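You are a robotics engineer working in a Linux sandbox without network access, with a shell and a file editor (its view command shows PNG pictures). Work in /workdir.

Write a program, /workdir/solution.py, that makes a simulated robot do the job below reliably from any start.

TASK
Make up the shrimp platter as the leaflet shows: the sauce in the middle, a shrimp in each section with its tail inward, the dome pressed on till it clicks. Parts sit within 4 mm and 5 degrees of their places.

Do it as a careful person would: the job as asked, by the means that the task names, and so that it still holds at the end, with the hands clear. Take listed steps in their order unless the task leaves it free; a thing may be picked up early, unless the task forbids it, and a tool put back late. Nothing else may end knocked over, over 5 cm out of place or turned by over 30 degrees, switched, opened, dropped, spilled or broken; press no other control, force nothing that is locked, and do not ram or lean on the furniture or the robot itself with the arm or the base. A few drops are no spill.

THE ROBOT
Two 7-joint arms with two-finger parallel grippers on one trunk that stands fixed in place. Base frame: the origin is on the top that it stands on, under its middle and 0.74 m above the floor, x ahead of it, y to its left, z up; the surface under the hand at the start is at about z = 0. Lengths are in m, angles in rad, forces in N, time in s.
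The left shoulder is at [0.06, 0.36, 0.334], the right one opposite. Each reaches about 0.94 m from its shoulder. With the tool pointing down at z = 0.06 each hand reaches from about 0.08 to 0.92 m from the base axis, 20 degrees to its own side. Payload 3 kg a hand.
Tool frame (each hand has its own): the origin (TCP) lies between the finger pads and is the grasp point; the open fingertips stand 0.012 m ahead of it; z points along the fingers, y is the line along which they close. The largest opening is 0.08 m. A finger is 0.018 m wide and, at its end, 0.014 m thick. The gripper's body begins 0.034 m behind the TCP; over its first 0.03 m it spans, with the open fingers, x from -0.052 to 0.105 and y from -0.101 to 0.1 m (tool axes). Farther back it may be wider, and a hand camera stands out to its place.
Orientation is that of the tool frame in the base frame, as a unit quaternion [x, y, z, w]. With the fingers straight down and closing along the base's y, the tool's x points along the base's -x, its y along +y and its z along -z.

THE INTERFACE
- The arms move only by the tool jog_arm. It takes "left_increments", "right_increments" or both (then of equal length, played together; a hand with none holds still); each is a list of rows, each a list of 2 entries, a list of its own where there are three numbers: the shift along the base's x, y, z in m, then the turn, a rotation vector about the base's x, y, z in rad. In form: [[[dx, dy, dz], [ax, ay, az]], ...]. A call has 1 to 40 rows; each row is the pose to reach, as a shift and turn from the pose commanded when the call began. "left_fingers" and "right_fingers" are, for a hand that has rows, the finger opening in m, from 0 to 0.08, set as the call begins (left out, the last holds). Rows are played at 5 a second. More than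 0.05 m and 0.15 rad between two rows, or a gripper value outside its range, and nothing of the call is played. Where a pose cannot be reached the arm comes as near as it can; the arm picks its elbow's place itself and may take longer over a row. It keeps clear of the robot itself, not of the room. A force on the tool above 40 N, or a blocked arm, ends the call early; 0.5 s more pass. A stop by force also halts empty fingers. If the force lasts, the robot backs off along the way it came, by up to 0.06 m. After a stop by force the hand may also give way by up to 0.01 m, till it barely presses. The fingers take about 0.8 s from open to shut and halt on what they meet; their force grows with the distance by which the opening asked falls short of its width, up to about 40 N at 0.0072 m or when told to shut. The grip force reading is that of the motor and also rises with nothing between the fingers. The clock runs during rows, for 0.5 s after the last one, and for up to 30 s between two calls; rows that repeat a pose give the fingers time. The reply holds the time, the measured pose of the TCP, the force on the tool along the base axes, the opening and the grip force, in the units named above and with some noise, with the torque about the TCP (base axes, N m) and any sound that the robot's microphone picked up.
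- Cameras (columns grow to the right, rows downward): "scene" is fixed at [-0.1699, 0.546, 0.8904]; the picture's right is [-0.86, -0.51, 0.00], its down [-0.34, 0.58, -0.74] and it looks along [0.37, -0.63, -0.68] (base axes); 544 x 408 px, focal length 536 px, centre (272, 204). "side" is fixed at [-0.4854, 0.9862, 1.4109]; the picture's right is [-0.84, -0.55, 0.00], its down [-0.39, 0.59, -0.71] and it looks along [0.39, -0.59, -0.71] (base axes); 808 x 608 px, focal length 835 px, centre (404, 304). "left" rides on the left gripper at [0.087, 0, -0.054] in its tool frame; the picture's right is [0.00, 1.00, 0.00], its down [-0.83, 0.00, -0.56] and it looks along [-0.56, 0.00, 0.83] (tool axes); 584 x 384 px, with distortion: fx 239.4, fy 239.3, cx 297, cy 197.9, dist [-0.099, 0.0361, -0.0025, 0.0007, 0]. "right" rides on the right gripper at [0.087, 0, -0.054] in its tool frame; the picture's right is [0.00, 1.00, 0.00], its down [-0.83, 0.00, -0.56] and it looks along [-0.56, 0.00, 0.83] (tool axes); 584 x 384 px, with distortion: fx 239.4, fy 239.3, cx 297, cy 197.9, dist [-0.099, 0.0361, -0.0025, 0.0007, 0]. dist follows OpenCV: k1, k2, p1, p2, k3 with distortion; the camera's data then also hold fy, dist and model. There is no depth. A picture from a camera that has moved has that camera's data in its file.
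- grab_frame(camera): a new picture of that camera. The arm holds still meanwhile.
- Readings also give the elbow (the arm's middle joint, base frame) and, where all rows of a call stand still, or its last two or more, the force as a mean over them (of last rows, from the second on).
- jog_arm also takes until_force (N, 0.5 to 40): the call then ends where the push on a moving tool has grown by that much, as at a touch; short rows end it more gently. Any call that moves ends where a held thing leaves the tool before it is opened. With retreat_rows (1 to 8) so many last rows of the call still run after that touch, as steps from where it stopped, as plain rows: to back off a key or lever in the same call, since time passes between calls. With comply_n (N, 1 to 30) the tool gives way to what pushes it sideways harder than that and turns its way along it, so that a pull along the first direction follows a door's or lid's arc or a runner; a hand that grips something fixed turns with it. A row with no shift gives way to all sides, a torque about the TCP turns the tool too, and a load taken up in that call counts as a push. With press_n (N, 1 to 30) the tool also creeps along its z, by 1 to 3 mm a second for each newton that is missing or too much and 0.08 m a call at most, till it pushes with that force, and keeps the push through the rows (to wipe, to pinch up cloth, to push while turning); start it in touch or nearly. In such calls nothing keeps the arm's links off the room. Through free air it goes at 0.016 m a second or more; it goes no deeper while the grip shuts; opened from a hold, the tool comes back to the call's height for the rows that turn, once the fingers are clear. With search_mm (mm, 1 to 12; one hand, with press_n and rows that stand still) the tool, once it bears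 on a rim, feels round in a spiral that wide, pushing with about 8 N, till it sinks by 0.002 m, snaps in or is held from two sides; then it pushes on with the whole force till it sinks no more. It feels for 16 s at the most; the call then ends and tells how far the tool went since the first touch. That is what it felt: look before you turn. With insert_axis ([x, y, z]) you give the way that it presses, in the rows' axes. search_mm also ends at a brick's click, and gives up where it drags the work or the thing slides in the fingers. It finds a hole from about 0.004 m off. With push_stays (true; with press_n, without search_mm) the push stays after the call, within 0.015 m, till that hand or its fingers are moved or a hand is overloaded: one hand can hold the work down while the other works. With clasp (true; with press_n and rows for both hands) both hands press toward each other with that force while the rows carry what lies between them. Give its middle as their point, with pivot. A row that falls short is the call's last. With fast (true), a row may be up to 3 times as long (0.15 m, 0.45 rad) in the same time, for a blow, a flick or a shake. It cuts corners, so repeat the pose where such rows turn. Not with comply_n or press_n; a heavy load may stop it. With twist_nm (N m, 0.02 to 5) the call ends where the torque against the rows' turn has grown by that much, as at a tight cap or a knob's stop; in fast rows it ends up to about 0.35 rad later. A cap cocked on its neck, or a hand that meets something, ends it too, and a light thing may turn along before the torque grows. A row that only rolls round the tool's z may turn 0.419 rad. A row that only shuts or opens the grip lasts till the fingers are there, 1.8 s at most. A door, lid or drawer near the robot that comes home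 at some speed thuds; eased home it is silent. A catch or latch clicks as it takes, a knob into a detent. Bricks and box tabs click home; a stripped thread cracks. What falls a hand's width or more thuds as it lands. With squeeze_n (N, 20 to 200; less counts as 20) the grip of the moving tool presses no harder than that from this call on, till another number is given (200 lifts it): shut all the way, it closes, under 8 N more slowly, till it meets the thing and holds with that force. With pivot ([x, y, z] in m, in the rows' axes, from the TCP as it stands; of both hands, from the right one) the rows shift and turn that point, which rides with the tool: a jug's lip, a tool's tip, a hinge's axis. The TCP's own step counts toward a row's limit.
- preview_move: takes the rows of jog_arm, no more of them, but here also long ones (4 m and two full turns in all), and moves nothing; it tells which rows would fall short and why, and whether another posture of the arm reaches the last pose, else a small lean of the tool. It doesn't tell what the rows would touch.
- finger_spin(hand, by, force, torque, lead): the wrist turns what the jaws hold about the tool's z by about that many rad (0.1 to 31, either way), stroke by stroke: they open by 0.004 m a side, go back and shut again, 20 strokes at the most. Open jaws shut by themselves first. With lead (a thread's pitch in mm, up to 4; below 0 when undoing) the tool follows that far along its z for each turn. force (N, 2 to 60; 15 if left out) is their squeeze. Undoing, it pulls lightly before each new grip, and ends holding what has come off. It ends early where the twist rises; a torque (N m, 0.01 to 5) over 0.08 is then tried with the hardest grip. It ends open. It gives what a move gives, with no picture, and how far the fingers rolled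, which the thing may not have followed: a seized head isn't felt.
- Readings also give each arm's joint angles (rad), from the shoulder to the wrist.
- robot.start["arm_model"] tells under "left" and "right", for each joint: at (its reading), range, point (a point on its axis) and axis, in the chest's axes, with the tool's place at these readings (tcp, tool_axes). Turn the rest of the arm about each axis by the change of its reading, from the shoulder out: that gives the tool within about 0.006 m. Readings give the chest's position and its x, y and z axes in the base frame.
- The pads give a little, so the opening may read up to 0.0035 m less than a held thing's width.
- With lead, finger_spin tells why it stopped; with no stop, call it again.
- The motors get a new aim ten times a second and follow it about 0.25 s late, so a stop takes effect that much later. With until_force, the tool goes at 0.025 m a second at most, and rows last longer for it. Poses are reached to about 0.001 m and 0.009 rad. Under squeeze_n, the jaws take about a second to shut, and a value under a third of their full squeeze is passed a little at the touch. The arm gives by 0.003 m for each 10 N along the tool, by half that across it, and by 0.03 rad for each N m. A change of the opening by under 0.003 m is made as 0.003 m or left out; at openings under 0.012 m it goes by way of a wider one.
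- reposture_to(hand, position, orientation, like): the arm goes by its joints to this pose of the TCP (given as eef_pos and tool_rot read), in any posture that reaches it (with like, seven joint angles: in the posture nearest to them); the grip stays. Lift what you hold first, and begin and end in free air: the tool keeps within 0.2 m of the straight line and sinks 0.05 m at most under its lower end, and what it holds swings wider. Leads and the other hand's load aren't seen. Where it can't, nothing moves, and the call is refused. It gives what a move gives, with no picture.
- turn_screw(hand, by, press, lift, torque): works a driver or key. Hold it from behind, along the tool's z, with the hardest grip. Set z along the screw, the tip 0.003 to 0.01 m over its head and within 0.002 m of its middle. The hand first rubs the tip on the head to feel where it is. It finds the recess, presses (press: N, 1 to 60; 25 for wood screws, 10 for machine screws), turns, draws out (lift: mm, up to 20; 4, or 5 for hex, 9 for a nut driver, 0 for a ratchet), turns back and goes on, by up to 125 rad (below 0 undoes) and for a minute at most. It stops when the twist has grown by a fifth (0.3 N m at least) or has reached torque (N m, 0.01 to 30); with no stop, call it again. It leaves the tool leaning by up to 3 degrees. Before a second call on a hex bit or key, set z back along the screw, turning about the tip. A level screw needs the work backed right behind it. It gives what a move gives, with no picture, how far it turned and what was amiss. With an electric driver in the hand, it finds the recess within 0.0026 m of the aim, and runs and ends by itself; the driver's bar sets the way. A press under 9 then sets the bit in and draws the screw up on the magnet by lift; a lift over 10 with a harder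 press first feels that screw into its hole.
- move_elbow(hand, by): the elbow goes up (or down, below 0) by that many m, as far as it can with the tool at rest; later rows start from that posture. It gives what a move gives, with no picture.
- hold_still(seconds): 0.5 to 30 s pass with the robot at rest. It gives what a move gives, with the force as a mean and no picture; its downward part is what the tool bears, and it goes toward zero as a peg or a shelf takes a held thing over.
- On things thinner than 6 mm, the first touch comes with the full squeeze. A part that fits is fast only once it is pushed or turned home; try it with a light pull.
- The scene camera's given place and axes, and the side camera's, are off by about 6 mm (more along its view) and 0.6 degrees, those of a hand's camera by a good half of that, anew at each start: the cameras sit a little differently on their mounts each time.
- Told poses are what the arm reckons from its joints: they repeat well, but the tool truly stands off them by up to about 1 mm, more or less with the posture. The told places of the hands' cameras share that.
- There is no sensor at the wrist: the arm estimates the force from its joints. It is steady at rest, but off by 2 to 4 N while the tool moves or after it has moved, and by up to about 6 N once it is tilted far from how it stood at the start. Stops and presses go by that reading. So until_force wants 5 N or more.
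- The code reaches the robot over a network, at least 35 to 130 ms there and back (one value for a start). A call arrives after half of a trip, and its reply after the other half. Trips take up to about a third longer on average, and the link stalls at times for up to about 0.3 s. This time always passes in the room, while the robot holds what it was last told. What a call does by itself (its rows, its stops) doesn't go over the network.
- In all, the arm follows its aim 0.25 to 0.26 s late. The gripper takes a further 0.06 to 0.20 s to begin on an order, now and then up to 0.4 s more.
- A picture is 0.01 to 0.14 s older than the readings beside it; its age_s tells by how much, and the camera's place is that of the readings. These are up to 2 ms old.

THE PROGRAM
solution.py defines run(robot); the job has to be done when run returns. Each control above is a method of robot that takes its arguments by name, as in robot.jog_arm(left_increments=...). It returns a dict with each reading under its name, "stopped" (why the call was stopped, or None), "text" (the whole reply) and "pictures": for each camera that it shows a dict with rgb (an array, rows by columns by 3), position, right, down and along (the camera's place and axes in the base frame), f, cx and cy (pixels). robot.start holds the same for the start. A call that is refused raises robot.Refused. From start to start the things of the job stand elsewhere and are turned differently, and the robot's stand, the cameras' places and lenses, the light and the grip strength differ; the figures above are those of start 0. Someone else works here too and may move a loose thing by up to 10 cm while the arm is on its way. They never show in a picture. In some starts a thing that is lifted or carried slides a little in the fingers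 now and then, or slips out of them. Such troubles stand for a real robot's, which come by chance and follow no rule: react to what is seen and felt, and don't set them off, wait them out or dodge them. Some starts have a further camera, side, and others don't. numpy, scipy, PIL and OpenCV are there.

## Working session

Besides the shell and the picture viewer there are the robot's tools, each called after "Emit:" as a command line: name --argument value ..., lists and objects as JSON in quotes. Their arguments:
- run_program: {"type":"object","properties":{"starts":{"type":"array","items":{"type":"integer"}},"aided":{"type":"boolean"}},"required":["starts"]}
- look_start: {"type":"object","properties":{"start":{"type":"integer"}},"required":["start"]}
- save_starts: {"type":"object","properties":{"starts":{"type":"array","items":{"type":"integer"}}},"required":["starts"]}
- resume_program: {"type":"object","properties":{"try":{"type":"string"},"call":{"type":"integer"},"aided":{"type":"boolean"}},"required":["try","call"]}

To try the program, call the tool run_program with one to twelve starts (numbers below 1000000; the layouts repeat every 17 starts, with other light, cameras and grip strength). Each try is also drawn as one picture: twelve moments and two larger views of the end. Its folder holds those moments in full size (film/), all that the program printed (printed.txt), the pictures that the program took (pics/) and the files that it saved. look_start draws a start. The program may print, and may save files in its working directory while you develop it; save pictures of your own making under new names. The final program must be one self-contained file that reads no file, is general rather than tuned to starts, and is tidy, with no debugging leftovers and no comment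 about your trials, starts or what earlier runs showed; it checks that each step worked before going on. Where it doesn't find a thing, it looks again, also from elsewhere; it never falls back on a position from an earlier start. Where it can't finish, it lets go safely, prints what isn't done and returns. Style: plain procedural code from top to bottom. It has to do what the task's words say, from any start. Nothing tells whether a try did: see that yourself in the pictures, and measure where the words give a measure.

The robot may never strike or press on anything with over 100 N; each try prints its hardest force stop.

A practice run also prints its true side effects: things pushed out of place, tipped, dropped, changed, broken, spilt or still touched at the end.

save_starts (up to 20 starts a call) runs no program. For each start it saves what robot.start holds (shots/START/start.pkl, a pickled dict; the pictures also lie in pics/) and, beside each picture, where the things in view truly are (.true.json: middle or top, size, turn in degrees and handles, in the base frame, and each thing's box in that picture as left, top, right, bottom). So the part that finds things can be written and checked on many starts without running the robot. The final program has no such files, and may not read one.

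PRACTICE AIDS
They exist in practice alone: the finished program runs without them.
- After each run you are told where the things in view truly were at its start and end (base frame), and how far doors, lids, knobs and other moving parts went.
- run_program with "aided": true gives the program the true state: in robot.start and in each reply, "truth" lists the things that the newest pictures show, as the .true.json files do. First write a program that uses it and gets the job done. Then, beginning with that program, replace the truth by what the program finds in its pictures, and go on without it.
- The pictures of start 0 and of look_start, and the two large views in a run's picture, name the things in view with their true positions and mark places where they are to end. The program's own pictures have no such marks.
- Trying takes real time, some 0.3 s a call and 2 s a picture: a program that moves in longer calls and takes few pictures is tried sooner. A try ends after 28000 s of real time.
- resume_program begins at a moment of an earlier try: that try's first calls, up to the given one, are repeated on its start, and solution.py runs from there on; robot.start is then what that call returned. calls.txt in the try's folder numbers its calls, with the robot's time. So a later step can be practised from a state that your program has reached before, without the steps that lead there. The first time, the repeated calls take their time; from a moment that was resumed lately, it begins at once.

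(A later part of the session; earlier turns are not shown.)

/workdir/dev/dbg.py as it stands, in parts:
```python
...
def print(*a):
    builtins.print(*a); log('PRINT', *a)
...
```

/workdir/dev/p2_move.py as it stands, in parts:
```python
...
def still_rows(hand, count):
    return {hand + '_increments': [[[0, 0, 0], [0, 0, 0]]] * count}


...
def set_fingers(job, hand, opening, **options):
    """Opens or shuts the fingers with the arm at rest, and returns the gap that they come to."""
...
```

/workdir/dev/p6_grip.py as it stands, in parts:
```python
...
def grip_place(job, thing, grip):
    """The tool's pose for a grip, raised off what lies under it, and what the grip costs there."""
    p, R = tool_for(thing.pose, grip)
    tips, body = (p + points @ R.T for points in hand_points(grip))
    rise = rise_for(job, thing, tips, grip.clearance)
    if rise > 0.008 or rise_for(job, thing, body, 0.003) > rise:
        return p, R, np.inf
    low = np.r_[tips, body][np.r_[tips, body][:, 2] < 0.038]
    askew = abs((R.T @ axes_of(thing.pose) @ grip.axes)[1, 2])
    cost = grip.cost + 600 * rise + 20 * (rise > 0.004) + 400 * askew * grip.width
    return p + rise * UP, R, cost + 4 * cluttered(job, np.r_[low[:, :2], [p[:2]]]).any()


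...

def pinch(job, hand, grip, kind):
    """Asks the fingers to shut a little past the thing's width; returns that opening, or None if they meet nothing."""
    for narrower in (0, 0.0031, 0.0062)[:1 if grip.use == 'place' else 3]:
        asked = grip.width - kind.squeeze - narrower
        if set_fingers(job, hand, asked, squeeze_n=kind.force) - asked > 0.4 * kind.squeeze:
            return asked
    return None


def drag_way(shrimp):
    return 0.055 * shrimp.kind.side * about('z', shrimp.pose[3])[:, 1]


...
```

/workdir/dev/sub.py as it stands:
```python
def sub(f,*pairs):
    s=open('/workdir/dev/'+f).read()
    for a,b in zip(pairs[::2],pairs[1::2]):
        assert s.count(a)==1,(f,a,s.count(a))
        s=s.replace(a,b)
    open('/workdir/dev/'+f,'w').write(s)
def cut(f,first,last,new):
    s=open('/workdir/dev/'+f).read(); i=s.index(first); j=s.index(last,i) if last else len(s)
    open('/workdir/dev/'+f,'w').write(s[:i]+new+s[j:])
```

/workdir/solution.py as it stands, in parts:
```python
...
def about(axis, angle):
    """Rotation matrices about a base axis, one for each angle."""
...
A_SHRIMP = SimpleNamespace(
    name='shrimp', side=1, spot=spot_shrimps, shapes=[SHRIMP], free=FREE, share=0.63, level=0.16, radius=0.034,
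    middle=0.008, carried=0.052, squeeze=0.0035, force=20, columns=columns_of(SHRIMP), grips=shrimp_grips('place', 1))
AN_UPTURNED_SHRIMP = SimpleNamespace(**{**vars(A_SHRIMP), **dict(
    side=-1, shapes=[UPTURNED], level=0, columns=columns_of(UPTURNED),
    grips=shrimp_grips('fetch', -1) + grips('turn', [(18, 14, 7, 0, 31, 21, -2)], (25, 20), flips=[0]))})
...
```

```bash
cd /workdir/dev && cat p2_move.py; cat dbg.py; cat mk.sh; cat sub.py; cat st.py
```

```text
# ---------------------------------------------------------------- moving

def command(job, control, **arguments):
    job.now = getattr(job.robot, control)(**arguments)
    return job.now


def joints(job, hand):
    return np.array(job.now[hand + '_joint angles'])


def tool_pose(job, hand):
    return np.array(job.now[hand + '_eef_pos']), Rotation.from_quat(job.now[hand + '_tool_rot']).as_matrix()


def rows_to(job, hand, p, R, step):
    here, axes = tool_pose(job, hand)
    shift, turn = p - here, Rotation.from_matrix(R @ axes.T).as_rotvec()
    count = int(np.clip(np.ceil(max(norm(shift) / step, norm(turn) / 0.1)), 1, 40))
    return {hand + '_increments': [[(shift * k / count).tolist(), (turn * k / count).tolist()]
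                                   for k in range(1, count + 1)]}


def still_rows(hand, count):
    return {hand + '_increments': [[[0, 0, 0], [0, 0, 0]]] * count}


def slide(job, hand, p, R, step=0.02, opening=None, **options):
    """Moves the tool in a straight line and returns by how much it fell short."""
    if opening is not None:
        options[hand + '_fingers'] = float(opening)
    command(job, 'jog_arm', **rows_to(job, hand, p, R, step), **options)
    return norm(tool_pose(job, hand)[0] - p)


def feel_down(job, hand, p, R):
    """Goes the last of the way slowly and eases off at a touch; returns by how much it fell short."""
    short = slide(job, hand, p, R, step=0.0015, until_force=5)
    if job.now['stopped']:
        command(job, 'jog_arm', **{hand + '_increments': [[[0, 0, 0.0005], [0, 0, 0]]]})
    return short


def in_reach(job, hand, p, R):
    return 'fall short' not in job.robot.preview_move(**rows_to(job, hand, p, R, 0.01))['text']


def set_fingers(job, hand, opening, **options):
    """Opens or shuts the fingers with the arm at rest, and returns the gap that they come to."""
    options[hand + '_fingers'] = float(opening)
    for _ in range(2):
        if not command(job, 'jog_arm', **still_rows(hand, 2), **options)['stopped']:
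            break
    return job.now[hand + '_finger_gap']


def way_gaps(job, hand, Q):
    """For postures along a way: the gaps to the robot, and to the room with what stands on the table."""
    P = ball_places(hand, Q)
    gap = np.minimum(room_gap(job, P), P[..., 2] - 0.045)
    if job.dome is not None:
        gap = np.minimum(gap, np.maximum(norm(P[..., :2] - job.dome.pose[:2], axis=2) - 0.13, P[..., 2] - 0.1))
    return robot_gap(hand, P, joints(job, OTHER[hand])), (gap - BALLS[:, 3] - 0.01 * IS_FINGER).min(1)


def way_is_free(job, hand, a, b):
    """Whether the joints can turn evenly from a to b; near the ends the arm may be as tight as it is there."""
    Q = np.linspace(a, b, int(abs(b - a).max() / 0.04) + 3)
    gone, to_go = norm(Q - a, axis=1), norm(Q - b, axis=1)
    for gap in way_gaps(job, hand, Q):
        least = np.minimum(np.minimum(gap[0] + 0.02 * gone, gap[-1] + 0.02 * to_go) - 0.004, 0.02)
        if (gap < least).any():
            return False
    return True


def find_way(job, hand, goal):
    """The postures to pass through, ending with the goal. Ways grow from both ends till two of them meet."""
    start = joints(job, hand)
    if way_is_free(job, hand, start, goal):
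        return [goal]
    trees = [[start]], [[goal]]
    for spread, tries in ((0.1, 0), (0.2, 0), (0.3, 0), (0.45, 0), (0.3, 2), (0.6, 2), (0.9, 2), (1.2, 2)):
        vias = start + (goal - start) * job.random.random((150, 1)) + spread * job.random.standard_normal((150, 7))
        vias = np.clip(vias, LIMITS[:, 0] + 0.1, LIMITS[:, 1] - 0.1)
        vias = vias[np.minimum(*way_gaps(job, hand, vias)) > 0.025]
        for via in vias[np.argsort(norm(vias - start, axis=1) + norm(vias - goal, axis=1))]:
            ways = []
            for tree in trees:
                near = tree[:1] + sorted(tree[1:], key=lambda way: norm(way[-1] - via))[:tries]
                ways.append(next((way for way in near if way_is_free(job, hand, way[-1], via)), None))
                if ways[-1]:
                    tree.append(ways[-1] + [via])
            if all(ways):
                return ways[0][1:] + [via] + ways[1][::-1]
    raise Trouble('no free way for the arm')


def turn_joints(job, hand, q, halvings=6):
    """Turns the joints evenly to q, in legs short enough to keep to that way; tight bits go in straight lines."""
    start = joints(job, hand)
    p, R = link_frames(hand, q)[-1]
    if abs(q - start)[:6].max() < 1.3:
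        try:
            command(job, 'reposture_to', hand=hand, position=p.tolist(),
                    orientation=Rotation.from_matrix(R).as_quat().tolist(), like=q.tolist())
        except job.robot.Refused:
            pass
        else:
            if job.now['stopped']:
                raise Trouble(job.now['stopped'])
            return
    here, axes = tool_pose(job, hand)
    if norm(p - here) < 0.08 and Rotation.from_matrix(R @ axes.T).magnitude() < 0.4 and abs(q - start).max() < 1:
        if slide(job, hand, p, R) > 0.02:
            raise Trouble('the arm is blocked')
    elif halvings:
        turn_joints(job, hand, (start + q) / 2, halvings - 1)
        turn_joints(job, hand, q, halvings - 1)
    else:
        raise Trouble('the arm does not come to its posture')


def swing(job, hand, goal):
    for q in find_way(job, hand, goal):
        turn_joints(job, hand, q)


def make_room(job, hand, way):
    """Parks the other arm where it leaves the most room for these postures."""
    other = OTHER[hand]
    P = ball_places(hand, np.array([joints(job, hand), *way]))
    gaps = np.array([gap_to(P, arm_balls(other, parked)) for parked in PARKED])
    room = np.minimum(gaps[:, 0], 0.02) + np.minimum(gaps[:, 1:].min(1), 0.07)
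    there = abs(PARKED - joints(job, other)).max(1) < 0.2
    best = np.argmax(room + 0.004 * there - 0.0001 * np.arange(len(PARKED)))
    if not (there[best] or (gaps[there, 1:] > 0.015).all(1).any()):
        swing(job, other, PARKED[best])


def travel(job, hand, q):
    make_room(job, hand, [q])
    swing(job, hand, q)


def go_to(job, hand, p, R, q, opening=None):
    """Brings the tool to a pose in free air; q is a posture at or near that pose."""
    if abs(q - joints(job, hand)).max() > 0.3:
        travel(job, hand, q)
    if slide(job, hand, p, R, opening=opening) > 0.008 or job.now['stopped']:
        raise Trouble(job.now['stopped'] or 'the arm falls short')


def draw_back(job, hand, by):
    """Moves the tool back along its fingers."""
    p, R = tool_pose(job, hand)
    slide(job, hand, p - by * R[:, 2], R, step=0.012)




# ======== development logging only
import pickle, time, traceback, builtins
ROUNDS = 5
LOG = open('log.txt', 'w'); NPIC = [0]; JOB = [None]; NCALL = [0]
np.set_printoptions(precision=1, suppress=True, linewidth=200)
def log(*a):
    builtins.print('[%d]' % NCALL[0], *a, file=LOG, flush=True)
def print(*a):
    builtins.print(*a); log('PRINT', *a)
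def true_of(job, thing):
    T = [o for o in job.truth if {'shrimp': 'cooked', 'sauce cup': 'cocktail', 'dome': 'dome'}[thing.kind.name] in o['name']]
    if not T: return ''
    o = min(T, key=lambda o: norm(o['centre'] - middle(thing)))
    return 'err %s yaw %.1f tilt %d' % ((middle(thing) - o['centre']) * 1000, wrap(np.degrees(thing.pose[3]) - o['yaw'], 360) if thing.kind is A_SHRIMP else 0, o['tilt'])
def show(pose): return '(%.4f %.4f %.4f y%.1f l%.1f)' % (*pose[:3], np.degrees(wrap(pose[3])), np.degrees(lean_of(pose)))
_command = command
def command(job, control, **a):
    JOB[0] = job; NCALL[0] += 1
    try: r = _command(job, control, **a)
    except job.robot.Refused as e:
        NCALL[0] -= 1; log('  REFUSED', control, str(e)[:110], np.array(a.get('like', []))); raise
    snd = r.get('heard', ''); st = r['stopped'] or ''
    if (st and 'as much as was asked' not in st) or snd or (st and a.get('until_force') != 5): log('  STOP', control, st[:80], repr(snd), {k: v for k, v in a.items() if 'increments' not in k and k not in ('position', 'orientation', 'like')})
    if 'press_n' in a: log(' press z', [round(r[h + '_eef_pos'][2] * 1000, 1) for h in SIDE], [r[h + '_force'] for h in SIDE])
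    return r
_read = read_picture
def read_picture(job, hand, shot):
    p = _read(job, hand, shot); p.n = NPIC[0]; NPIC[0] += 1; return p
def take_picture(job, hand):
    command(job, 'hold_still', seconds=0.5); NCALL[0] += 1
    r = job.robot.grab_frame(camera=hand); job.truth = r.get('truth', [])
    r['now'] = {k: v for k, v in job.now.items() if k not in ('pictures', 'truth', 'arm_model')}
    shot = r['pictures'][hand]; raw = shot['rgb']; shot['rgb'] = cv2.imencode('.png', raw)[1]
    r['state'] = {k: getattr(job, k, None) for k in ('mount', 'wood', 'platter', 'leaflet', 'board')}; r['held'] = job.held and (job.held.inside, job.held.thing.kind.name, job.held.thing.kind is AN_UPTURNED_SHRIMP)
    pickle.dump(r, open('p%03d.pkl' % NPIC[0], 'wb')); shot['rgb'] = raw
    return read_picture(job, hand, shot)
_fit = fit; LAST = [0]
def fit(pictures, shapes, pose, free, reaches=(8, 5, 3, 2)):
    r = _fit(pictures, shapes, pose, free, reaches); LAST[:] = r[1], r[0]; return r
_ft = fit_thing; BEST = [0]
def fit_thing(*a):
    r = _ft(*a); BEST[0] = max(BEST[0], r[0]); return r
_locate = locate
def locate(job, pictures, thing):
    b = thing.pose; BEST[0] = 0
    try: _locate(job, pictures, thing)
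    finally:
        rel = ''
        if off_centre(job, thing) < 0.13:
            s = min(sections(job), key=lambda s: norm(s[:2] - thing.pose[:2])) if thing.kind is A_SHRIMP else job.platter
            rel = 'REL %s %.1f' % ((middle(thing) - s[:3])[:2] @ about('z', s[3])[:2, :2] * 1000, np.degrees(wrap(thing.pose[3] - s[3])) * (thing.kind is A_SHRIMP))
        log(' locate', thing.kind.name + 'UP' * (thing.kind is AN_UPTURNED_SHRIMP), 'pic', [p.n for p in pictures], show(thing.pose), 'moved %.1f share %.2f' % (norm(b[:3] - thing.pose[:3]) * 1000, BEST[0]), true_of(job, thing) if len(pictures) == 1 else '', rel)
_lp = locate_platter
def locate_platter(job, pictures):
    b = job.platter
    try: _lp(job, pictures)
    finally: log(' platter pic', [p.n for p in pictures], show(job.platter), (job.platter - b)[:2] * 1000, 'share %.2f' % LAST[0])
_fh = follow_hold
def follow_hold(job, picture=None):
    _fh(job); b = job.held.thing.pose; t = job.held.thing
    if picture is not None:
        m = middle(t); pre = true_of(job, t); _fh(job, picture); R = tool_pose(job, job.held.hand)[1]
        seen = SimpleNamespace(kind=t.kind, pose=LAST[1]); d = shift_of(t.kind, seen.pose, b)
        log(' in hand pic', picture.n, t.kind.name, 'shift %.1f' % (d * 1000), 'APPLIED' * int(d > 0.0025 and LAST[0] > 0.7), 'lean %.1f share %.2f' % (np.degrees(lean_of(seen.pose)), LAST[0]), 'gap %.1f' % (job.now[job.held.hand + '_finger_gap'] * 1000), '| before', pre, '| seen', true_of(job, seen))
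_cg = choose_grip
def choose_grip(job, thing, onward, tried):
    t = time.process_time(); hand, g, q = _cg(job, thing, onward, tried); p, R, c = grip_place(job, thing, g)
    log('choose', thing.kind.name, show(thing.pose), hand, g.use, g.point * 1000, 'op %.0f dir %.0f pitch %.0f follow %.2f cost %.1f rise %.1f t %.1f' % (g.opening * 1000, np.degrees(np.arctan2(g.axes[1, 1], g.axes[0, 1])), np.degrees(g.pitch), g.follow, c, 1000 * (p - tool_for(thing.pose, g)[0])[2], time.process_time() - t), q)
    return hand, g, q
_fd = feel_down
def feel_down(job, hand, p, R):
    s = _fd(job, hand, p, R); log(' feel %.1f' % (s * 1000), (tool_pose(job, hand)[0] - p) @ R * 1000, 'z %.1f' % (tool_pose(job, hand)[0][2] * 1000), 'F', np.array(job.now[hand + '_force'])); return s
_sl = slide
def slide(job, hand, p, R, *a, **k):
    s = _sl(job, hand, p, R, *a, **k)
    if s > 0.005 and not job.now['stopped']: log('  SHORT %.1f' % (s * 1000), [l[:200] for l in job.now['text'].split('\n') if ': [' not in l and len(l) > 40])
    return s
_sf = set_fingers
def set_fingers(job, hand, o, **k):
    g = _sf(job, hand, o, **k); log(' fingers %.1f -> %.1f  %.0f N' % (o * 1000, g * 1000, job.now[hand + '_gripper_force'])); return g
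_lw = level_way
def level_way(job, *a):
    r = _lw(job, *a)
    if job.held and (r[0] > 1): log('  way cost %.1f' % r[0], len(r[1] or []))
    return r
_ir = in_reach
def in_reach(job, hand, p, R):
    NCALL[0] += 1; ok = _ir(job, hand, p, R)
    if not ok: log(' NOT IN REACH', job.robot.preview_move(**rows_to(job, hand, p, R, 0.01))['text'][:300]); NCALL[0] += 1
    return ok
_sv = find_the_rest
def find_the_rest(job, pictures):
    log('survey'); _sv(job, pictures)
    log(' found', len(job.shrimps), 'upturned', sum(s.kind is not A_SHRIMP for s in job.shrimps), 'platter', show(job.platter), 'board', job.board.middle * 1000, job.board.half * 2000, 'mount', job.mount['left'] * 1000, job.mount['right'] * 1000)
def verdict(job):
    T = job.truth; P = [o for o in T if 'blue shrimp' in o['name']]
    if not P: return
    c = np.array(P[0]['centre']); out = []
    for o in T:
        d = np.array(o['centre']) - c
        if 'cooked' in o['name']:
            a = np.radians(P[0]['yaw']) + np.round((np.arctan2(d[1], d[0]) - np.radians(P[0]['yaw'])) / (np.pi / 4)) * np.pi / 4
            e = (d @ about('z', a) - [0.0867, 0.002, 0.003]) * 1000
            out.append('%.1f/%d/%d' % (norm(e), wrap(o['yaw'] - np.degrees(a), 360), o['tilt']))
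        elif 'cocktail' in o['name'] or 'dome' in o['name']: out.append('%s %.1f z%d' % (o['name'][-4:], norm(d[:2]) * 1000, o['centre'][2] * 1000))
    print('VERDICT', ' '.join(out))
_rh = raise_hands
def raise_hands(job):
    if job.now['time'] < 1: return _rh(job)
    for hand in SIDE:
        if tool_pose(job, hand)[0][2] < 0.14: draw_back(job, hand, 0.1)
_fw = find_way
def find_way(job, hand, goal):
    t = time.process_time(); w = _fw(job, hand, goal)
    if len(w) > 2: log('  VIAS', len(w) - 1, 't %.1f' % (time.process_time() - t), goal)
    return w
_run = run
def run(robot):
    t = time.process_time()
    try: _run(robot)
    except Exception: print(traceback.format_exc()[-900:])
    job = JOB[0]
    if getattr(job, 'truth', None): verdict(job)
    pickle.dump({k: getattr(job, k, None) for k in ('platter',)}, open('end.pkl', 'wb'))
    print('calls', NCALL[0], 'pics', NPIC[0], 'time %.0f cpu %.0f' % (job.now['time'], time.process_time() - t))
#!/bin/bash
cd /workdir/dev; ./build.sh p0_head.py p1_arm.py p2_move.py p3_see.py p4_find.py p5_things.py p6_grip.py p7_job.py "$@"
def sub(f,*pairs):
    s=open('/workdir/dev/'+f).read()
    for a,b in zip(pairs[::2],pairs[1::2]):
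        assert s.count(a)==1,(f,a,s.count(a))
        s=s.replace(a,b)
    open('/workdir/dev/'+f,'w').write(s)
def cut(f,first,last,new):
    s=open('/workdir/dev/'+f).read(); i=s.index(first); j=s.index(last,i) if last else len(s)
    open('/workdir/dev/'+f,'w').write(s[:i]+new+s[j:])
import re,glob,sys,collections
rows=[]
for f in sorted(glob.glob('/workdir/runs/0[2-9]*/log.txt')):
    if f.split('/')[3]<sys.argv[1]: continue
    L=open(f).read().split('\n'); ch=None
    for i,l in enumerate(L):
        if ' choose ' in l: ch=l; n=0; feel=None
        m=re.search(r' feel ([\d.]+)',l)
        if m and ch and feel is None: feel=float(m.group(1))
        m=re.search(r'fingers ([\d.]+) -> ([\d.]+)  (\d+) N',l)
        if m and ch and 'shrimp' in ch:
            j=i
            while 'fingers' in L[j+1] and float(re.search(r'fingers ([\d.]+)',L[j+1]+' fingers 99').group(1))<float(m.group(1)) if 'STOP' not in L[j+1] else False: j+=1
            mm=re.search(r'fingers ([\d.]+) -> ([\d.]+)  (\d+) N',L[j]); rest=' '.join(L[j+1:j+4])
            res='slip' if ('left the tool' in L[j+1] or 'slipped' in L[j+1]) else 'miss' if 'fingers' in L[j+1] else 'ok'
            c=re.search(r'l([\d.]+)\) (\w+) (\w+) (\[.*?\]) op (\d+) dir (-?\d+) pitch (-?\d+) (?:follow ([\d.]+) )?cost [\d.]+ rise ([\d.]+)',ch)
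            lean,hand,use,pt,op,d,p,fo,rise=c.groups(); pt=[float(x) for x in pt[1:-1].split()]
            hollow=pt[0]==-3.5; up=hollow and pt[1]<0
            sp=int(p)*(1 if (int(d)>0) else -1) if hollow else abs(int(p))
            key=('hollow'+'U'*up+('T' if op=='27' else ''),sp) if hollow else ('%g,%g'%(pt[0],abs(pt[1])),0)
            rows.append((key,res,float(mm.group(2)),float(rise),feel,float(lean),int(p),f.split('/')[3])); ch=None
G=collections.defaultdict(list)
for r in rows: G[r[0]].append(r)
for k in sorted(G):
    v=G[k]; ok=[r for r in v if r[1]=='ok']
    print(k,'ok %d/%d'%(len(ok),len(v)),'gap %.1f'%(sum(r[2] for r in ok)/max(len(ok),1)),' '.join('%s(g%.1f r%.1f l%.0f p%d)'%(r[1],r[2],r[3],r[5],r[6]) for r in v if r[1]!='ok'))
```

```bash
cd /workdir/dev && cat p4_find.py
```

```text
# ---------------------------------------------------------------- finding the things

def grid(middle, half, cell):
    """x, y of the cells of a map."""
    xs, ys = (np.arange(m - h, m + h + cell / 2, cell) for m, h in zip(middle, half))
    return np.stack(np.meshgrid(xs, ys, indexing='ij'), -1)


TABLE_CELL = 0.002
TABLE = grid((0.35, 0.06), (0.39, 0.74), TABLE_CELL)


def plan_view(pictures, tone, cells, height):
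    """A tone on a level plane, and where it was seen; steep views count most."""
    P = np.dstack([cells, np.full(cells.shape[:2], height)])
    total = weights = 0
    for picture in pictures:
        uv = project(picture, P)
        rays = P - picture.position
        weight = (pixels(picture.free, uv) > 0.99) * (rays[..., 2] / norm(rays, axis=2)) ** 16
        total = total + weight * pixels(getattr(picture, tone), uv)
        weights = weights + weight
    return (total / (weights + 1e-12)).astype(np.float32), weights > 1e-6


def match(view, seen, inside, around, faint, enough=0.8):
    """How well a view is high on one mask and low on the other, from -1 to 1; contrast under faint counts less."""
    def moments(mask):
        weight, first, second = (cv2.filter2D(seen * view ** power, -1, np.float32(mask / mask.sum()),
                                              borderType=cv2.BORDER_CONSTANT) for power in range(3))
        return weight, first / (weight + 1e-4), second / (weight + 1e-4)
    (seen_inside, high, high_square), (seen_around, low, low_square) = moments(inside), moments(around)
    spread = (high_square + low_square) / 2 - ((high + low) / 2) ** 2
    score = (high - low) / 2 / np.sqrt(np.maximum(spread, 0) + faint ** 2)
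    return score * (np.minimum(seen_inside, seen_around) > enough)


def band(inner, outer, size, cell):
    radius = norm(grid((0, 0), [cell * round(size / cell)] * 2, cell), axis=2)
    return (radius >= inner) & (radius < outer)


def best_cell(score, cells):
    return cells[np.unravel_index(score.argmax(), score.shape)], score.max()


def level_pose(xy, z=0.0, yaw=0.0):
    return np.array([xy[0], xy[1], z, yaw, 0, 0])


def on_table(job, cells):
    """The cells that lie before the leaflet and the wall and beside the robot."""
    clear = room_gap(job, np.dstack([cells, np.zeros(cells.shape[:2])])) > 0.008
    return clear & (beside_feet(cells) > -0.005) & (norm(cells, axis=2) > 0.055)


def find_leaflet(job, pictures):
    """The foot of the leaflet: a straight edge from wood to paper, 0.42 m long, with blue print behind it."""
    blue, seen = plan_view(pictures, 'blue', TABLE, 0.0)
    paper = np.float32((blue > 0.2) & (blue < 0.8)) - np.float32(blue > 0.8) * 0.5
    printed = np.roll(ndimage.uniform_filter(np.float32(blue > 0.8), (30, 200)), -25, axis=0) > 0.03
    likely = printed & (abs(TABLE[..., 0] - 0.49) < 0.15) & (abs(TABLE[..., 1]) < 0.55)
    best = (0.5, None)
    for yaw in np.radians(np.arange(-8, 8.1, 1)):
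        x, y = np.moveaxis(grid((0, 0), (0.06, 0.26), TABLE_CELL) @ about('z', yaw)[:2, :2], 2, 0)
        inside = (x >= 0) & (x < 0.012) & (abs(y) < 0.21)
        around = (x > -0.012) & (x < 0.012) & (abs(y) < 0.25) & ~inside
        xy, score = best_cell(match(paper, seen, inside, around, 0.1) * likely, TABLE)
        if score > best[0]:
            best = score, SimpleNamespace(foot=np.r_[xy, 0], yaw=yaw, half_width=0.215)
    return best[1]


def spot_platter(job, pictures):
    cells = TABLE[::2, ::2]
    blue, seen = plan_view(pictures, 'blue', cells, 0.014)
    score = match(np.clip(blue, 0, 1.5), seen, band(0.1, 0.13, 0.16, 0.004), band(0.138, 0.155, 0.16, 0.004), 0.5)
    xy, score = best_cell(score * on_table(job, cells), cells)
    if score < 0.5:
        raise Trouble('the platter is not seen')
    return level_pose(xy)


def section_angle(pictures, platter):
    """The direction of one of the platter's sections: halfway between two ribs."""
    angle = np.radians(np.arange(0, 360, 0.25))
    ring = np.c_[np.cos(angle), np.sin(angle), 0 * angle]
    P = platter[:3] + np.arange(0.045, 0.112, 0.002)[:, None, None] * ring + 0.0105 * UP
    profile = 0
    for picture in pictures:
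        uv = project(picture, P)
        light = np.log(pixels(picture.rgb, uv).sum(2) + 20)
        plain = (pixels(picture.free, uv) > 0.99) & (pixels(picture.blue, uv) > 0.8)
        plain = ndimage.minimum_filter(plain, (3, 21), mode='wrap')
        slope = np.minimum(abs(np.roll(light, 1, 1) - np.roll(light, -1, 1)), 0.15) * plain
        profile = profile + slope.reshape(-1, 180).sum(0) / (plain.reshape(-1, 180).sum(0) + 10)
    return angle[ndimage.gaussian_filter1d(profile, 6, mode='wrap').argmax()] - np.pi / 8


def calibrate(job, pictures, platter):
    """Finds how the cameras sit on the hands, from the platter's outline in views from several sides."""
    platter = platter.copy()
    mounts = [job.mount[hand] for hand in SIDE]
    expected = np.array([0.002, 0.002, 0.004, 0.006, 0.006, 0.006])
    for reach in (10, 6, 3, 2):
        edges = [find_edges(picture, PLATTER, platter, reach) for picture in pictures]

        def errors(x):
            platter[:2], mounts[0][:], mounts[1][:] = x[:2], x[2:8], x[8:]
            off = np.concatenate([misses(picture, platter, edge) for picture, edge in zip(pictures, edges)])
            return np.r_[0.25 * softened(off, 0.2 * reach), mounts[0] / expected, mounts[1] / expected]
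        errors(least_squares(errors, np.r_[platter[:2], mounts[0], mounts[1]], x_scale=0.001, max_nfev=15).x)
    return platter


def bluer_than_wood(job, pictures, by):
    blue, seen = plan_view(pictures, 'blue', TABLE, 0.008)
    off_platter = norm(TABLE - job.platter[:2], axis=2) > 0.142
    return (cv2.medianBlur(blue, 5) > by) & seen & on_table(job, TABLE) & off_platter


def find_board(job, pictures):
    """The cutting board, as a rectangle."""
    patches, count = ndimage.label(ndimage.binary_opening(bluer_than_wood(job, pictures, 0.65), iterations=4))
    boxes = [cv2.minAreaRect(TABLE[patches == k + 1].astype(np.float32)) for k in range(count)]
    boxes = [box for box in boxes if norm(np.sort(box[1]) - [0.255, 0.28]) < 0.05]
    if not boxes:
        return None
    middle, size, turn = min(boxes, key=lambda box: norm(np.sort(box[1]) - [0.255, 0.28]))
    return SimpleNamespace(middle=np.array(middle), half=np.array(size) / 2, axes=about('z', np.radians(turn))[:2, :2])


def find_clutter(job, pictures):
    """A map of what stands on the table and isn't part of the job."""
    other = bluer_than_wood(job, pictures, 0.25) & ~on_board(job.board, TABLE, 0.01)
    for thing in things(job):
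        other &= norm(TABLE - thing.pose[:2], axis=2) > thing.kind.radius + 0.005
    return ndimage.binary_erosion(ndimage.binary_closing(other, iterations=10), iterations=4)


def on_board(board, xy, margin):
    return (abs((xy - board.middle) @ board.axes) < board.half + margin).all(-1)


def spot_cup(job, pictures, cells):
    white, seen = plan_view(pictures, 'white', cells, 0.042)
    score = match(white, seen, band(0.019, 0.026, 0.04, TABLE_CELL), band(0.03, 0.037, 0.04, TABLE_CELL), 0.1)
    xy, score = best_cell(score * on_table(job, cells), cells)
    return [SimpleNamespace(kind=A_CUP, pose=level_pose(xy, 0.006))] if score > 0.5 else []


def spot_dome(job, pictures, cells):
    beside = band(0.116, 0.122, 0.14, TABLE_CELL) | band(0.132, 0.138, 0.14, TABLE_CELL)
    best = (0.8, [])
    for height in (0, 0.014, 0.028):
        white, seen = plan_view(pictures, 'white', cells, height + 0.005)
        rim = match(np.clip(white - cv2.GaussianBlur(white, (0, 0), 4), -0.15, 0.15), seen,
                    band(0.125, 0.129, 0.14, TABLE_CELL), beside, 0.01)
        white, seen = plan_view(pictures, 'white', cells, height + 0.08)
        knob = match(white, seen, band(0, 0.012, 0.03, TABLE_CELL), band(0.02, 0.028, 0.03, TABLE_CELL), 0.05)
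        xy, score = best_cell((rim + ndimage.maximum_filter(knob, 3)) * on_table(job, cells), cells)
        if score > best[0]:
            best = score, [SimpleNamespace(kind=A_DOME, pose=level_pose(xy, height))]
    return best[1]


def plan_mask(shape, yaw):
    half = round(0.042 / TABLE_CELL)
    mask = np.zeros((2 * half + 1,) * 2, np.uint8)
    corners = ((shape.rings @ about('z', yaw).T)[..., 1::-1] / TABLE_CELL + half) * 16
    for k in range(len(corners) - 1):
        cv2.fillConvexPoly(mask, cv2.convexHull(corners[k:k + 2].reshape(-1, 2).astype(np.int32)), 1, shift=4)
    return mask > 0


def spot_shrimps(job, pictures, cells, least=0.55, enough=0.45):
    """What looks like a shrimp, either side up, the best first."""
    pink, seen = plan_view(pictures, 'pink', cells, 0.012)
    pink = np.clip(cv2.GaussianBlur(pink, (0, 0), 0.8), -0.1, 0.2)
    ways = [(kind, yaw) for kind in (A_SHRIMP, AN_UPTURNED_SHRIMP) for yaw in np.radians(np.arange(0, 360, 10))]
    score, way = np.zeros(pink.shape), np.zeros(pink.shape, int)
    for k, (kind, yaw) in enumerate(ways):
        mask = plan_mask(kind.shapes[0], yaw)
        around = (ndimage.distance_transform_edt(~mask) < 5) & ~ndimage.binary_dilation(mask)
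        alike = match(pink, seen, ndimage.binary_erosion(mask), around, 0.03, enough)
        way[alike > score] = k
        score = np.maximum(score, alike)
    score *= on_table(job, cells)
    found = []
    while score.max() > least:
        peak = np.unravel_index(score.argmax(), score.shape)
        kind, yaw = ways[way[peak]]
        found.append(SimpleNamespace(kind=kind, pose=level_pose(cells[peak], 0.005, yaw), score=score[peak],
                                     measured=False))
        score[norm(cells - cells[peak], axis=2) < 0.028] = 0
    return found
```

```bash
cd /workdir && grep -h " fingers" runs/03[0-9]*/log.txt | awk '{d=$5-$3; printf "%s %.1f %s\n", $3, d, $6}' | awk '$1<60' | sort -k2 -n | awk '{k=sprintf("%.1f",int($2*2)/2); a[k]=a[k]" "$3} END{for(k in a) print k, a[k]}' | sort -n | cut -c1-230; cd dev; python st.py 022 | cut -c1-250
```

```text
-1.0  3
-0.5  1 1 0 0 0 0
-0.0  0 0 0 0 0 0 0 0 0 0 0 0 0 0 0 0 0 0 0 0 0 0 0 0 0 0 0 0 0 0 0 0 0 0 0 0 0 0 0 0 0 0 0 0 0 0 0 0 0 0 0 0 0 0 0 0 0 0 0
0.0  0 0 0 0 0 0 0 0 0 0 0 0 0 0 0 0 0 0 0 0 0 0 0 0 0 0 0 1 0 0 0 0 0 0 0 0 0 0 4 0
0.5  4 4 0 0 0 0 3 8
1.0  8 4 6 8 0 5
1.5  0 9 11 11
2.0  11 14
2.5  14 10 20
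3.0  18 12 13 13 13 14 16 17 17 19 19 19 20 20 15 14 18 18 16 16 17 10 11 16 17 17 17 17 17
3.5  11 13 16 16 17 17 17 18 18 18 18 18 18 18 18 18 18 11 11 11 10 10 12 12 12 12 12 13 13 15 15 15 16 17 8 10 10 10 10 10 12 12 12
4.0  11 11 11 11 11 18 13 18 8 8 8 18 18 19
4.5  12 18 13
8.5  38 37 19 29 34 32
9.0  24 21
('-27,20.7', 0) ok 0/1 gap 0.0 miss(g80.0 r1.9 l0 p24)
('-29,11', 0) ok 0/1 gap 0.0 miss(g80.0 r1.9 l0 p24)
('0,6', 0) ok 0/1 gap 0.0 miss(g79.8 r5.6 l32 p0)
('1,7', 0) ok 0/1 gap 0.0 slip(g48.8 r0.0 l20 p24)
('10,1', 0) ok 0/1 gap 0.0 slip(g46.2 r0.6 l16 p15)
('18,11', 0) ok 11/12 gap 17.5 miss(g79.7 r0.0 l0 p0)
('18,14', 0) ok 3/5 gap 18.1 miss(g80.1 r0.0 l25 p20) miss(g17.6 r0.0 l13 p20)
('19,4', 0) ok 3/4 gap 22.5 slip(g22.2 r0.0 l0 p0)
('2,6', 0) ok 2/3 gap 48.2 miss(g44.0 r7.9 l14 p-24)
('21,9', 0) ok 1/1 gap 20.7 
('hollow', -36) ok 1/1 gap 15.7 
('hollow', -16) ok 1/5 gap 18.4 slip(g19.3 r0.0 l20 p16) miss(g16.5 r7.8 l15 p-16) slip(g19.1 r0.0 l0 p16) slip(g18.4 r0.0 l0 p-16)
('hollow', -8) ok 4/6 gap 35.4 miss(g80.1 r7.3 l0 p8) miss(g16.5 r7.3 l0 p8)
('hollow', 0) ok 100/101 gap 20.7 miss(g79.4 r0.0 l0 p0)
('hollow', 8) ok 12/13 gap 19.9 miss(g80.0 r0.0 l0 p8)
('hollow', 16) ok 1/1 gap 20.5 
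('hollowT', -12) ok 0/2 gap 0.0 slip(g19.9 r6.5 l8 p12) slip(g20.7 r2.1 l0 p12)
('hollowT', 0) ok 38/43 gap 20.0 slip(g19.2 r2.2 l24 p0) miss(g17.6 r1.8 l38 p0) slip(g18.5 r0.4 l38 p0) miss(g16.3 r2.5 l0 p0) miss(g17.0 r2.5 l0 p0)
('hollowT', 12) ok 1/2 gap 20.5 miss(g16.9 r3.7 l0 p-12)
('hollowU', -8) ok 18/18 gap 19.7 
('hollowU', 0) ok 3/3 gap 19.7 
```

```bash
cd /workdir/dev && W=190 ./lg 036_start13 0 2000 "choose\|PRINT\|STOP\|SHORT\|REFUSED\|found\|REACH\|fingers 1\|fingers 2[0-4]\|fingers 4" | cut -c1-150 | head -90
```

```text
[49] found 8 upturned 0 platter (0.381 0.137 0.000 y4.5) board [ 339.7 -176. ] [252.9 278.8] mount [ 1.4 1.6 8.1 -2. 5. 1. ] [ 1. -1.7 0.5 -3.3 0.2 1.
[49] choose sauce cup (0.408 -0.088 0.006 y0.0) left place [ 0. 0. 21.5] op 76 dir 80 pitch 0 cost 0.0 rise 0.0 [ 0.9 0.4 -0. 2.2 0. 0.6 0.7]
[75] CH (0.338 -0.254 0.005 y-10.0) left place op 30 dir 95 pitch 0 cost 0.9 rise 1.5 [ 1.2 0.7 -0. 1.7 0. 0.7 1.1]
[86] fingers 16.5 -> 19.8 18 N
[102] CH (0.452 -0.164 0.005 y0.0) left place op 30 dir 95 pitch 0 cost 0.9 rise 1.5 [ 0.9 0.6 -0. 1.8 0. 0.7 1. ]
[113] fingers 16.5 -> 19.9 17 N
[130] CH (0.214 -0.158 0.005 y140.0) left place op 30 dir -85 pitch 0 cost 0.9 rise 1.5 [ 1.3 0.4 -0. 2.2 0. 0.5 0.7]
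[141] fingers 16.5 -> 20.0 16 N
[158] CH (0.490 -0.228 0.005 y-90.0) right fetch [ 18. -11. 7.] op 31 dir -165 pitch 0 cost 5.3 rise 0.5 [ 0.2 0.2 0. 2.6 -0. 0.3 0. ]
[165] CH (0.490 -0.230 0.002 y-95.5 l19.8) right fetch [ 18. -11. 7.] op 31 dir -165 pitch 0 cost 5.0 rise 0.0 [0. 0.4 0.2 2.3 0. 0.9 0.1]
[177] fingers 17.5 -> 18.7 6 N
[178] fingers 14.4 -> 17.8 16 N
[188] CH (0.320 -0.100 0.008 y-9.5) left place op 30 dir 95 pitch 0 cost 0.0 rise 0.0 [ 1.1 0.3 -0. 2.3 0. 0.5 1. ]
[202] fingers 16.5 -> 19.9 17 N
[216] CH (0.206 -0.084 0.005 y20.0) left place op 30 dir -85 pitch 0 cost 0.9 rise 1.5 [ 1.3 0.2 -0. 2.5 0. 0.4 -1.4]
[227] fingers 16.5 -> 20.0 16 N
[247] CH (0.190 -0.274 0.005 y10.0) left place op 30 dir -85 pitch 8 cost 2.3 rise 2.7 [ 1.1 0.6 0.2 1.9 0. 0.7 -1.6]
[253] CH (0.190 -0.273 0.004 y11.8 l16.2) left fetch op 30 dir -85 pitch 24 cost 4.3 rise 3.8 [ 1.1 0.6 0.2 1.9 0. 0.6 -1.6]
[259] CH (0.190 -0.273 0.004 y11.9 l16.2) left fetch [10. 1. 6.] op 57 dir -45 pitch 15 cost 9.1 rise 0.6 [ 1.6 0.6 -0.2 2.1 -0. 0.3 -0.7]
[271] fingers 47.5 -> 46.2 3 N
[272] STOP jog_arm stopped in row 2 (left hand): the held thing left the tool
[273] fingers 44.4 -> 45.4 4 N
[274] fingers 41.3 -> 43.3 11 N
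[275] STOP jog_arm stopped in row 3 (left hand): the held thing left the tool
[275] PRINT the shrimp has slipped out of the fingers
[334] found 8 upturned 0 platter (0.381 0.136 0.000 y4.5) board [ 339. -173.7] [254.9 278.8] mount [ 1.5 1.5 8.2 -2.5 4.9 1.3] [ 1.2 -1.6 0.7 -2.7 -0.
[334] CH (0.184 -0.280 0.005 y40.0) left place op 30 dir -85 pitch 16 cost 3.6 rise 3.8 [ 0.9 0.6 0.4 2. 0. 0.4 -1.1]
[339] CH (0.185 -0.280 0.004 y33.8 l14.8) left fetch [19. -4. 7.] op 35 dir -120 pitch 24 cost 7.5 rise 0.0 [ 1.1 0.6 0.2 1.8 0. 0.7 -1.8]
[351] fingers 23.5 -> 25.0 0 N
[361] CH (0.320 -0.100 0.008 y6.9) right place op 30 dir 95 pitch 0 cost 0.0 rise 0.0 [ 0.9 0. -0.1 2.8 0. 0.3 0.6]
[370] PRINT the shrimp is not where it was seen
[420] found 8 upturned 0 platter (0.381 0.136 0.000 y4.5) board [ 338.8 -173.8] [254.9 278.9] mount [ 1.6 1.5 8.2 -2.5 4.5 0.7] [ 0.9 -2. 0.6 -3.7 -0.
[420] CH (0.184 -0.282 0.005 y50.0) left fetch [19. -4. 7.] op 35 dir -120 pitch 12 cost 7.9 rise 2.3 [ 1. 0.6 0.3 1.9 0. 0.7 -1.6]
[426] CH (0.184 -0.281 0.003 y38.2 l15.7) left fetch [19. -4. 7.] op 35 dir -120 pitch 24 cost 7.8 rise 0.5 [ 1. 0.6 0.3 1.9 -0. 0.6 -1.7]
[436] fingers 23.5 -> 22.8 1 N
[437] fingers 20.4 -> 21.6 8 N
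[438] fingers 17.3 -> 20.6 16 N
[448] CH (0.320 -0.100 0.008 y-2.0) right place op 30 dir 95 pitch 0 cost 0.0 rise 0.0 [ 0.8 0. -0. 2.8 0. 0.3 0.8]
[464] fingers 16.5 -> 20.0 18 N
[481] CH (0.470 -0.322 0.005 y20.0) right place op 30 dir 95 pitch 0 cost 0.9 rise 1.5 [ 0.1 0.1 0. 2.7 -0. 0.3 -0.3]
[485] CH (0.472 -0.322 0.000 y15.2) right place op 27 dir 95 pitch 0 follow 0.30 cost 3.0 rise 2.5 [-0.2 0.2 0.3 2.7 0.1 0.4 -0.4]
[497] STOP jog_arm stopped in row 2 (right hand): the held thing left the tool
[498] fingers 16.5 -> 16.3 0 N
[500] CH (0.471 -0.322 0.000 y14.8) right place op 27 dir 95 pitch 0 follow 0.30 cost 3.0 rise 2.5 [-0.2 0.2 0.3 2.7 0.2 0.4 -0.4]
[511] fingers 16.5 -> 17.0 4 N
[513] CH (0.475 -0.322 0.000 y10.9) right place op 27 dir -85 pitch -12 follow 0.30 cost 4.7 rise 3.7 [-0.9 0.2 0.9 2.8 0. 0. -3.4]
[526] fingers 16.5 -> 16.9 1 N
[528] CH (0.477 -0.322 0.000 y13.8) right fetch [19. -4. 7.] op 35 dir 60 pitch 0 cost 5.5 rise 0.0 [ 0.1 0.2 0. 2.6 -0. 0.3 0.4]
[540] fingers 23.5 -> 24.8 0 N
[541] fingers 20.4 -> 22.2 9 N
[542] STOP jog_arm stopped in row 7 (right hand): the held thing left the tool
[542] PRINT the shrimp has slipped out of the fingers
[602] found 8 upturned 0 platter (0.381 0.136 0.000 y4.2) board [ 340.2 -175.3] [254.5 278.9] mount [ 1.8 1.5 8.3 -2.4 4. 1.5] [ 1.1 -1.9 0.5 -3.1 -0.
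[602] CH (0.098 0.088 0.005 y-20.0) right place op 30 dir -85 pitch 16 cost 1.3 rise 0.0 [ 0.5 0.4 0.8 2.6 0. 0.3 -1.6]
[616] fingers 16.5 -> 19.1 14 N
[617] STOP jog_arm stopped in row 3 (right hand): the held thing left the tool
[617] PRINT the shrimp has slipped out of the fingers
[673] found 8 upturned 0 platter (0.381 0.136 0.000 y4.2) board [ 340.2 -174.9] [254.5 279.2] mount [ 1.4 1.9 8.2 -1.4 5. 1.5] [ 1. -1.8 0.7 -3.1 -0.5
[673] CH (0.110 0.084 0.005 y-10.0) right place op 30 dir 95 pitch -16 cost 1.3 rise 0.0 [0.5 0.4 0.8 2.5 0. 0.4 1.4]
[687] fingers 16.5 -> 18.4 11 N
[688] STOP jog_arm stopped in row 3 (right hand): the held thing left the tool
[688] PRINT the shrimp has slipped out of the fingers
[696] PRINT Not done: 2 of the sections lack a shrimp that lies right; the dome is not pressed home
[696] PRINT VERDICT cup 0.0 z25 1.4/0/0 193.1/170/0 2.4/2/0 391.8/151/0 1.7/1/0 0.8/-1/0 1.3/0/0 1.7/0/0 dome 314.7 z42
[696] PRINT calls 696 pics 116 time 1061 cpu 130
```

```bash
cd /workdir/dev && cat > /tmp/e.py <<'E'
import sys; sys.path.insert(0,'/workdir/dev')
from sub import *
sub('p6_grip.py',
"""    cost = grip.cost + 600 * rise + 20 * (rise > 0.004) + 400 * askew * grip.width
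""","""    cost = grip.cost + 1000 * rise * (1 + rise / 0.002) + 400 * askew * grip.width
""",
"if rise > 0.008 or","if rise > 0.006 or")
cut('p6_grip.py','def pinch','def drag_way','''def pinch(job, hand, grip, kind):
    """Asks the fingers to shut a little past the thing's width; returns that opening, or None if they meet nothing."""
    steps = ((0, 0.4),) if grip.use == 'place' else ((0, 0.7), (0.0031, 0.7), (0.0062, 0.4))
    for narrower, enough in steps:
        asked = grip.width - kind.squeeze - narrower
        gap = set_fingers(job, hand, asked, rows=5, squeeze_n=kind.force)
        if gap - asked > enough * kind.squeeze and job.now[hand + '_gripper_force'] > 4:
            return asked
    return None


''')
sub('p2_move.py',"def set_fingers(job, hand, opening, **options):","def set_fingers(job, hand, opening, rows=2, **options):","**still_rows(hand, 2), **options","**still_rows(hand, rows), **options")
E
python /tmp/e.py; ./mk.sh dbg.py; cat > /tmp/t.py <<'E'
import sys; sys.path.insert(0,'/workdir')
import os; os.chdir('/tmp')
from solution import *
for k in (A_SHRIMP,AN_UPTURNED_SHRIMP):
  for g in k.grips:
    if abs(g.point[0]+0.0035)<1e-6 and g.follow==0.26 and abs(abs(g.pitch)-np.radians(16))<0.01:
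        print(k.side,g.use,np.degrees(np.arctan2(g.axes[1,1],g.axes[0,1])).round(),np.degrees(g.pitch),(g.axes@about('y',-g.pitch))[:,2].round(2)*100)
np.set_printoptions(precision=1,suppress=True)
print(A_SHRIMP.columns*1000)
E
python /tmp/t.py
```

```text
1 place 95.0 -16.0 [-27.  -2. -96.]
1 place 95.0 16.0 [ 27.   2. -96.]
1 place -85.0 -16.0 [ 27.   2. -96.]
1 place -85.0 16.0 [-27.  -2. -96.]
-1 fetch -95.0 -16.0 [ 27.  -2. -96.]
-1 fetch -95.0 16.0 [-27.   2. -96.]
-1 fetch 85.0 -16.0 [-27.   2. -96.]
-1 fetch 85.0 16.0 [ 27.  -2. -96.]
[[ 16.6 -16.5  15.3   9.7   7.9]
 [ 18.  -10.8  17.4  11.3   9.2]
 [ 16.7  -2.1  17.   11.1   8.8]
 [ 13.2   3.6  16.6  10.9   8.5]
 [  6.    9.   16.1  10.5   8.4]
 [ -1.7  10.1  14.5   9.4   7.5]
 [ -7.6   9.2  13.    8.6   6.6]
 [-14.5   5.3  11.5   7.5   5.8]
 [-17.8   1.5   9.3   6.2   4.7]
 [-20.6  -4.3   7.4   5.2   3.4]
 [-21.6 -10.7   6.6   7.3   2.4]
 [-20.8 -15.7   3.1   7.4   0.9]]
```

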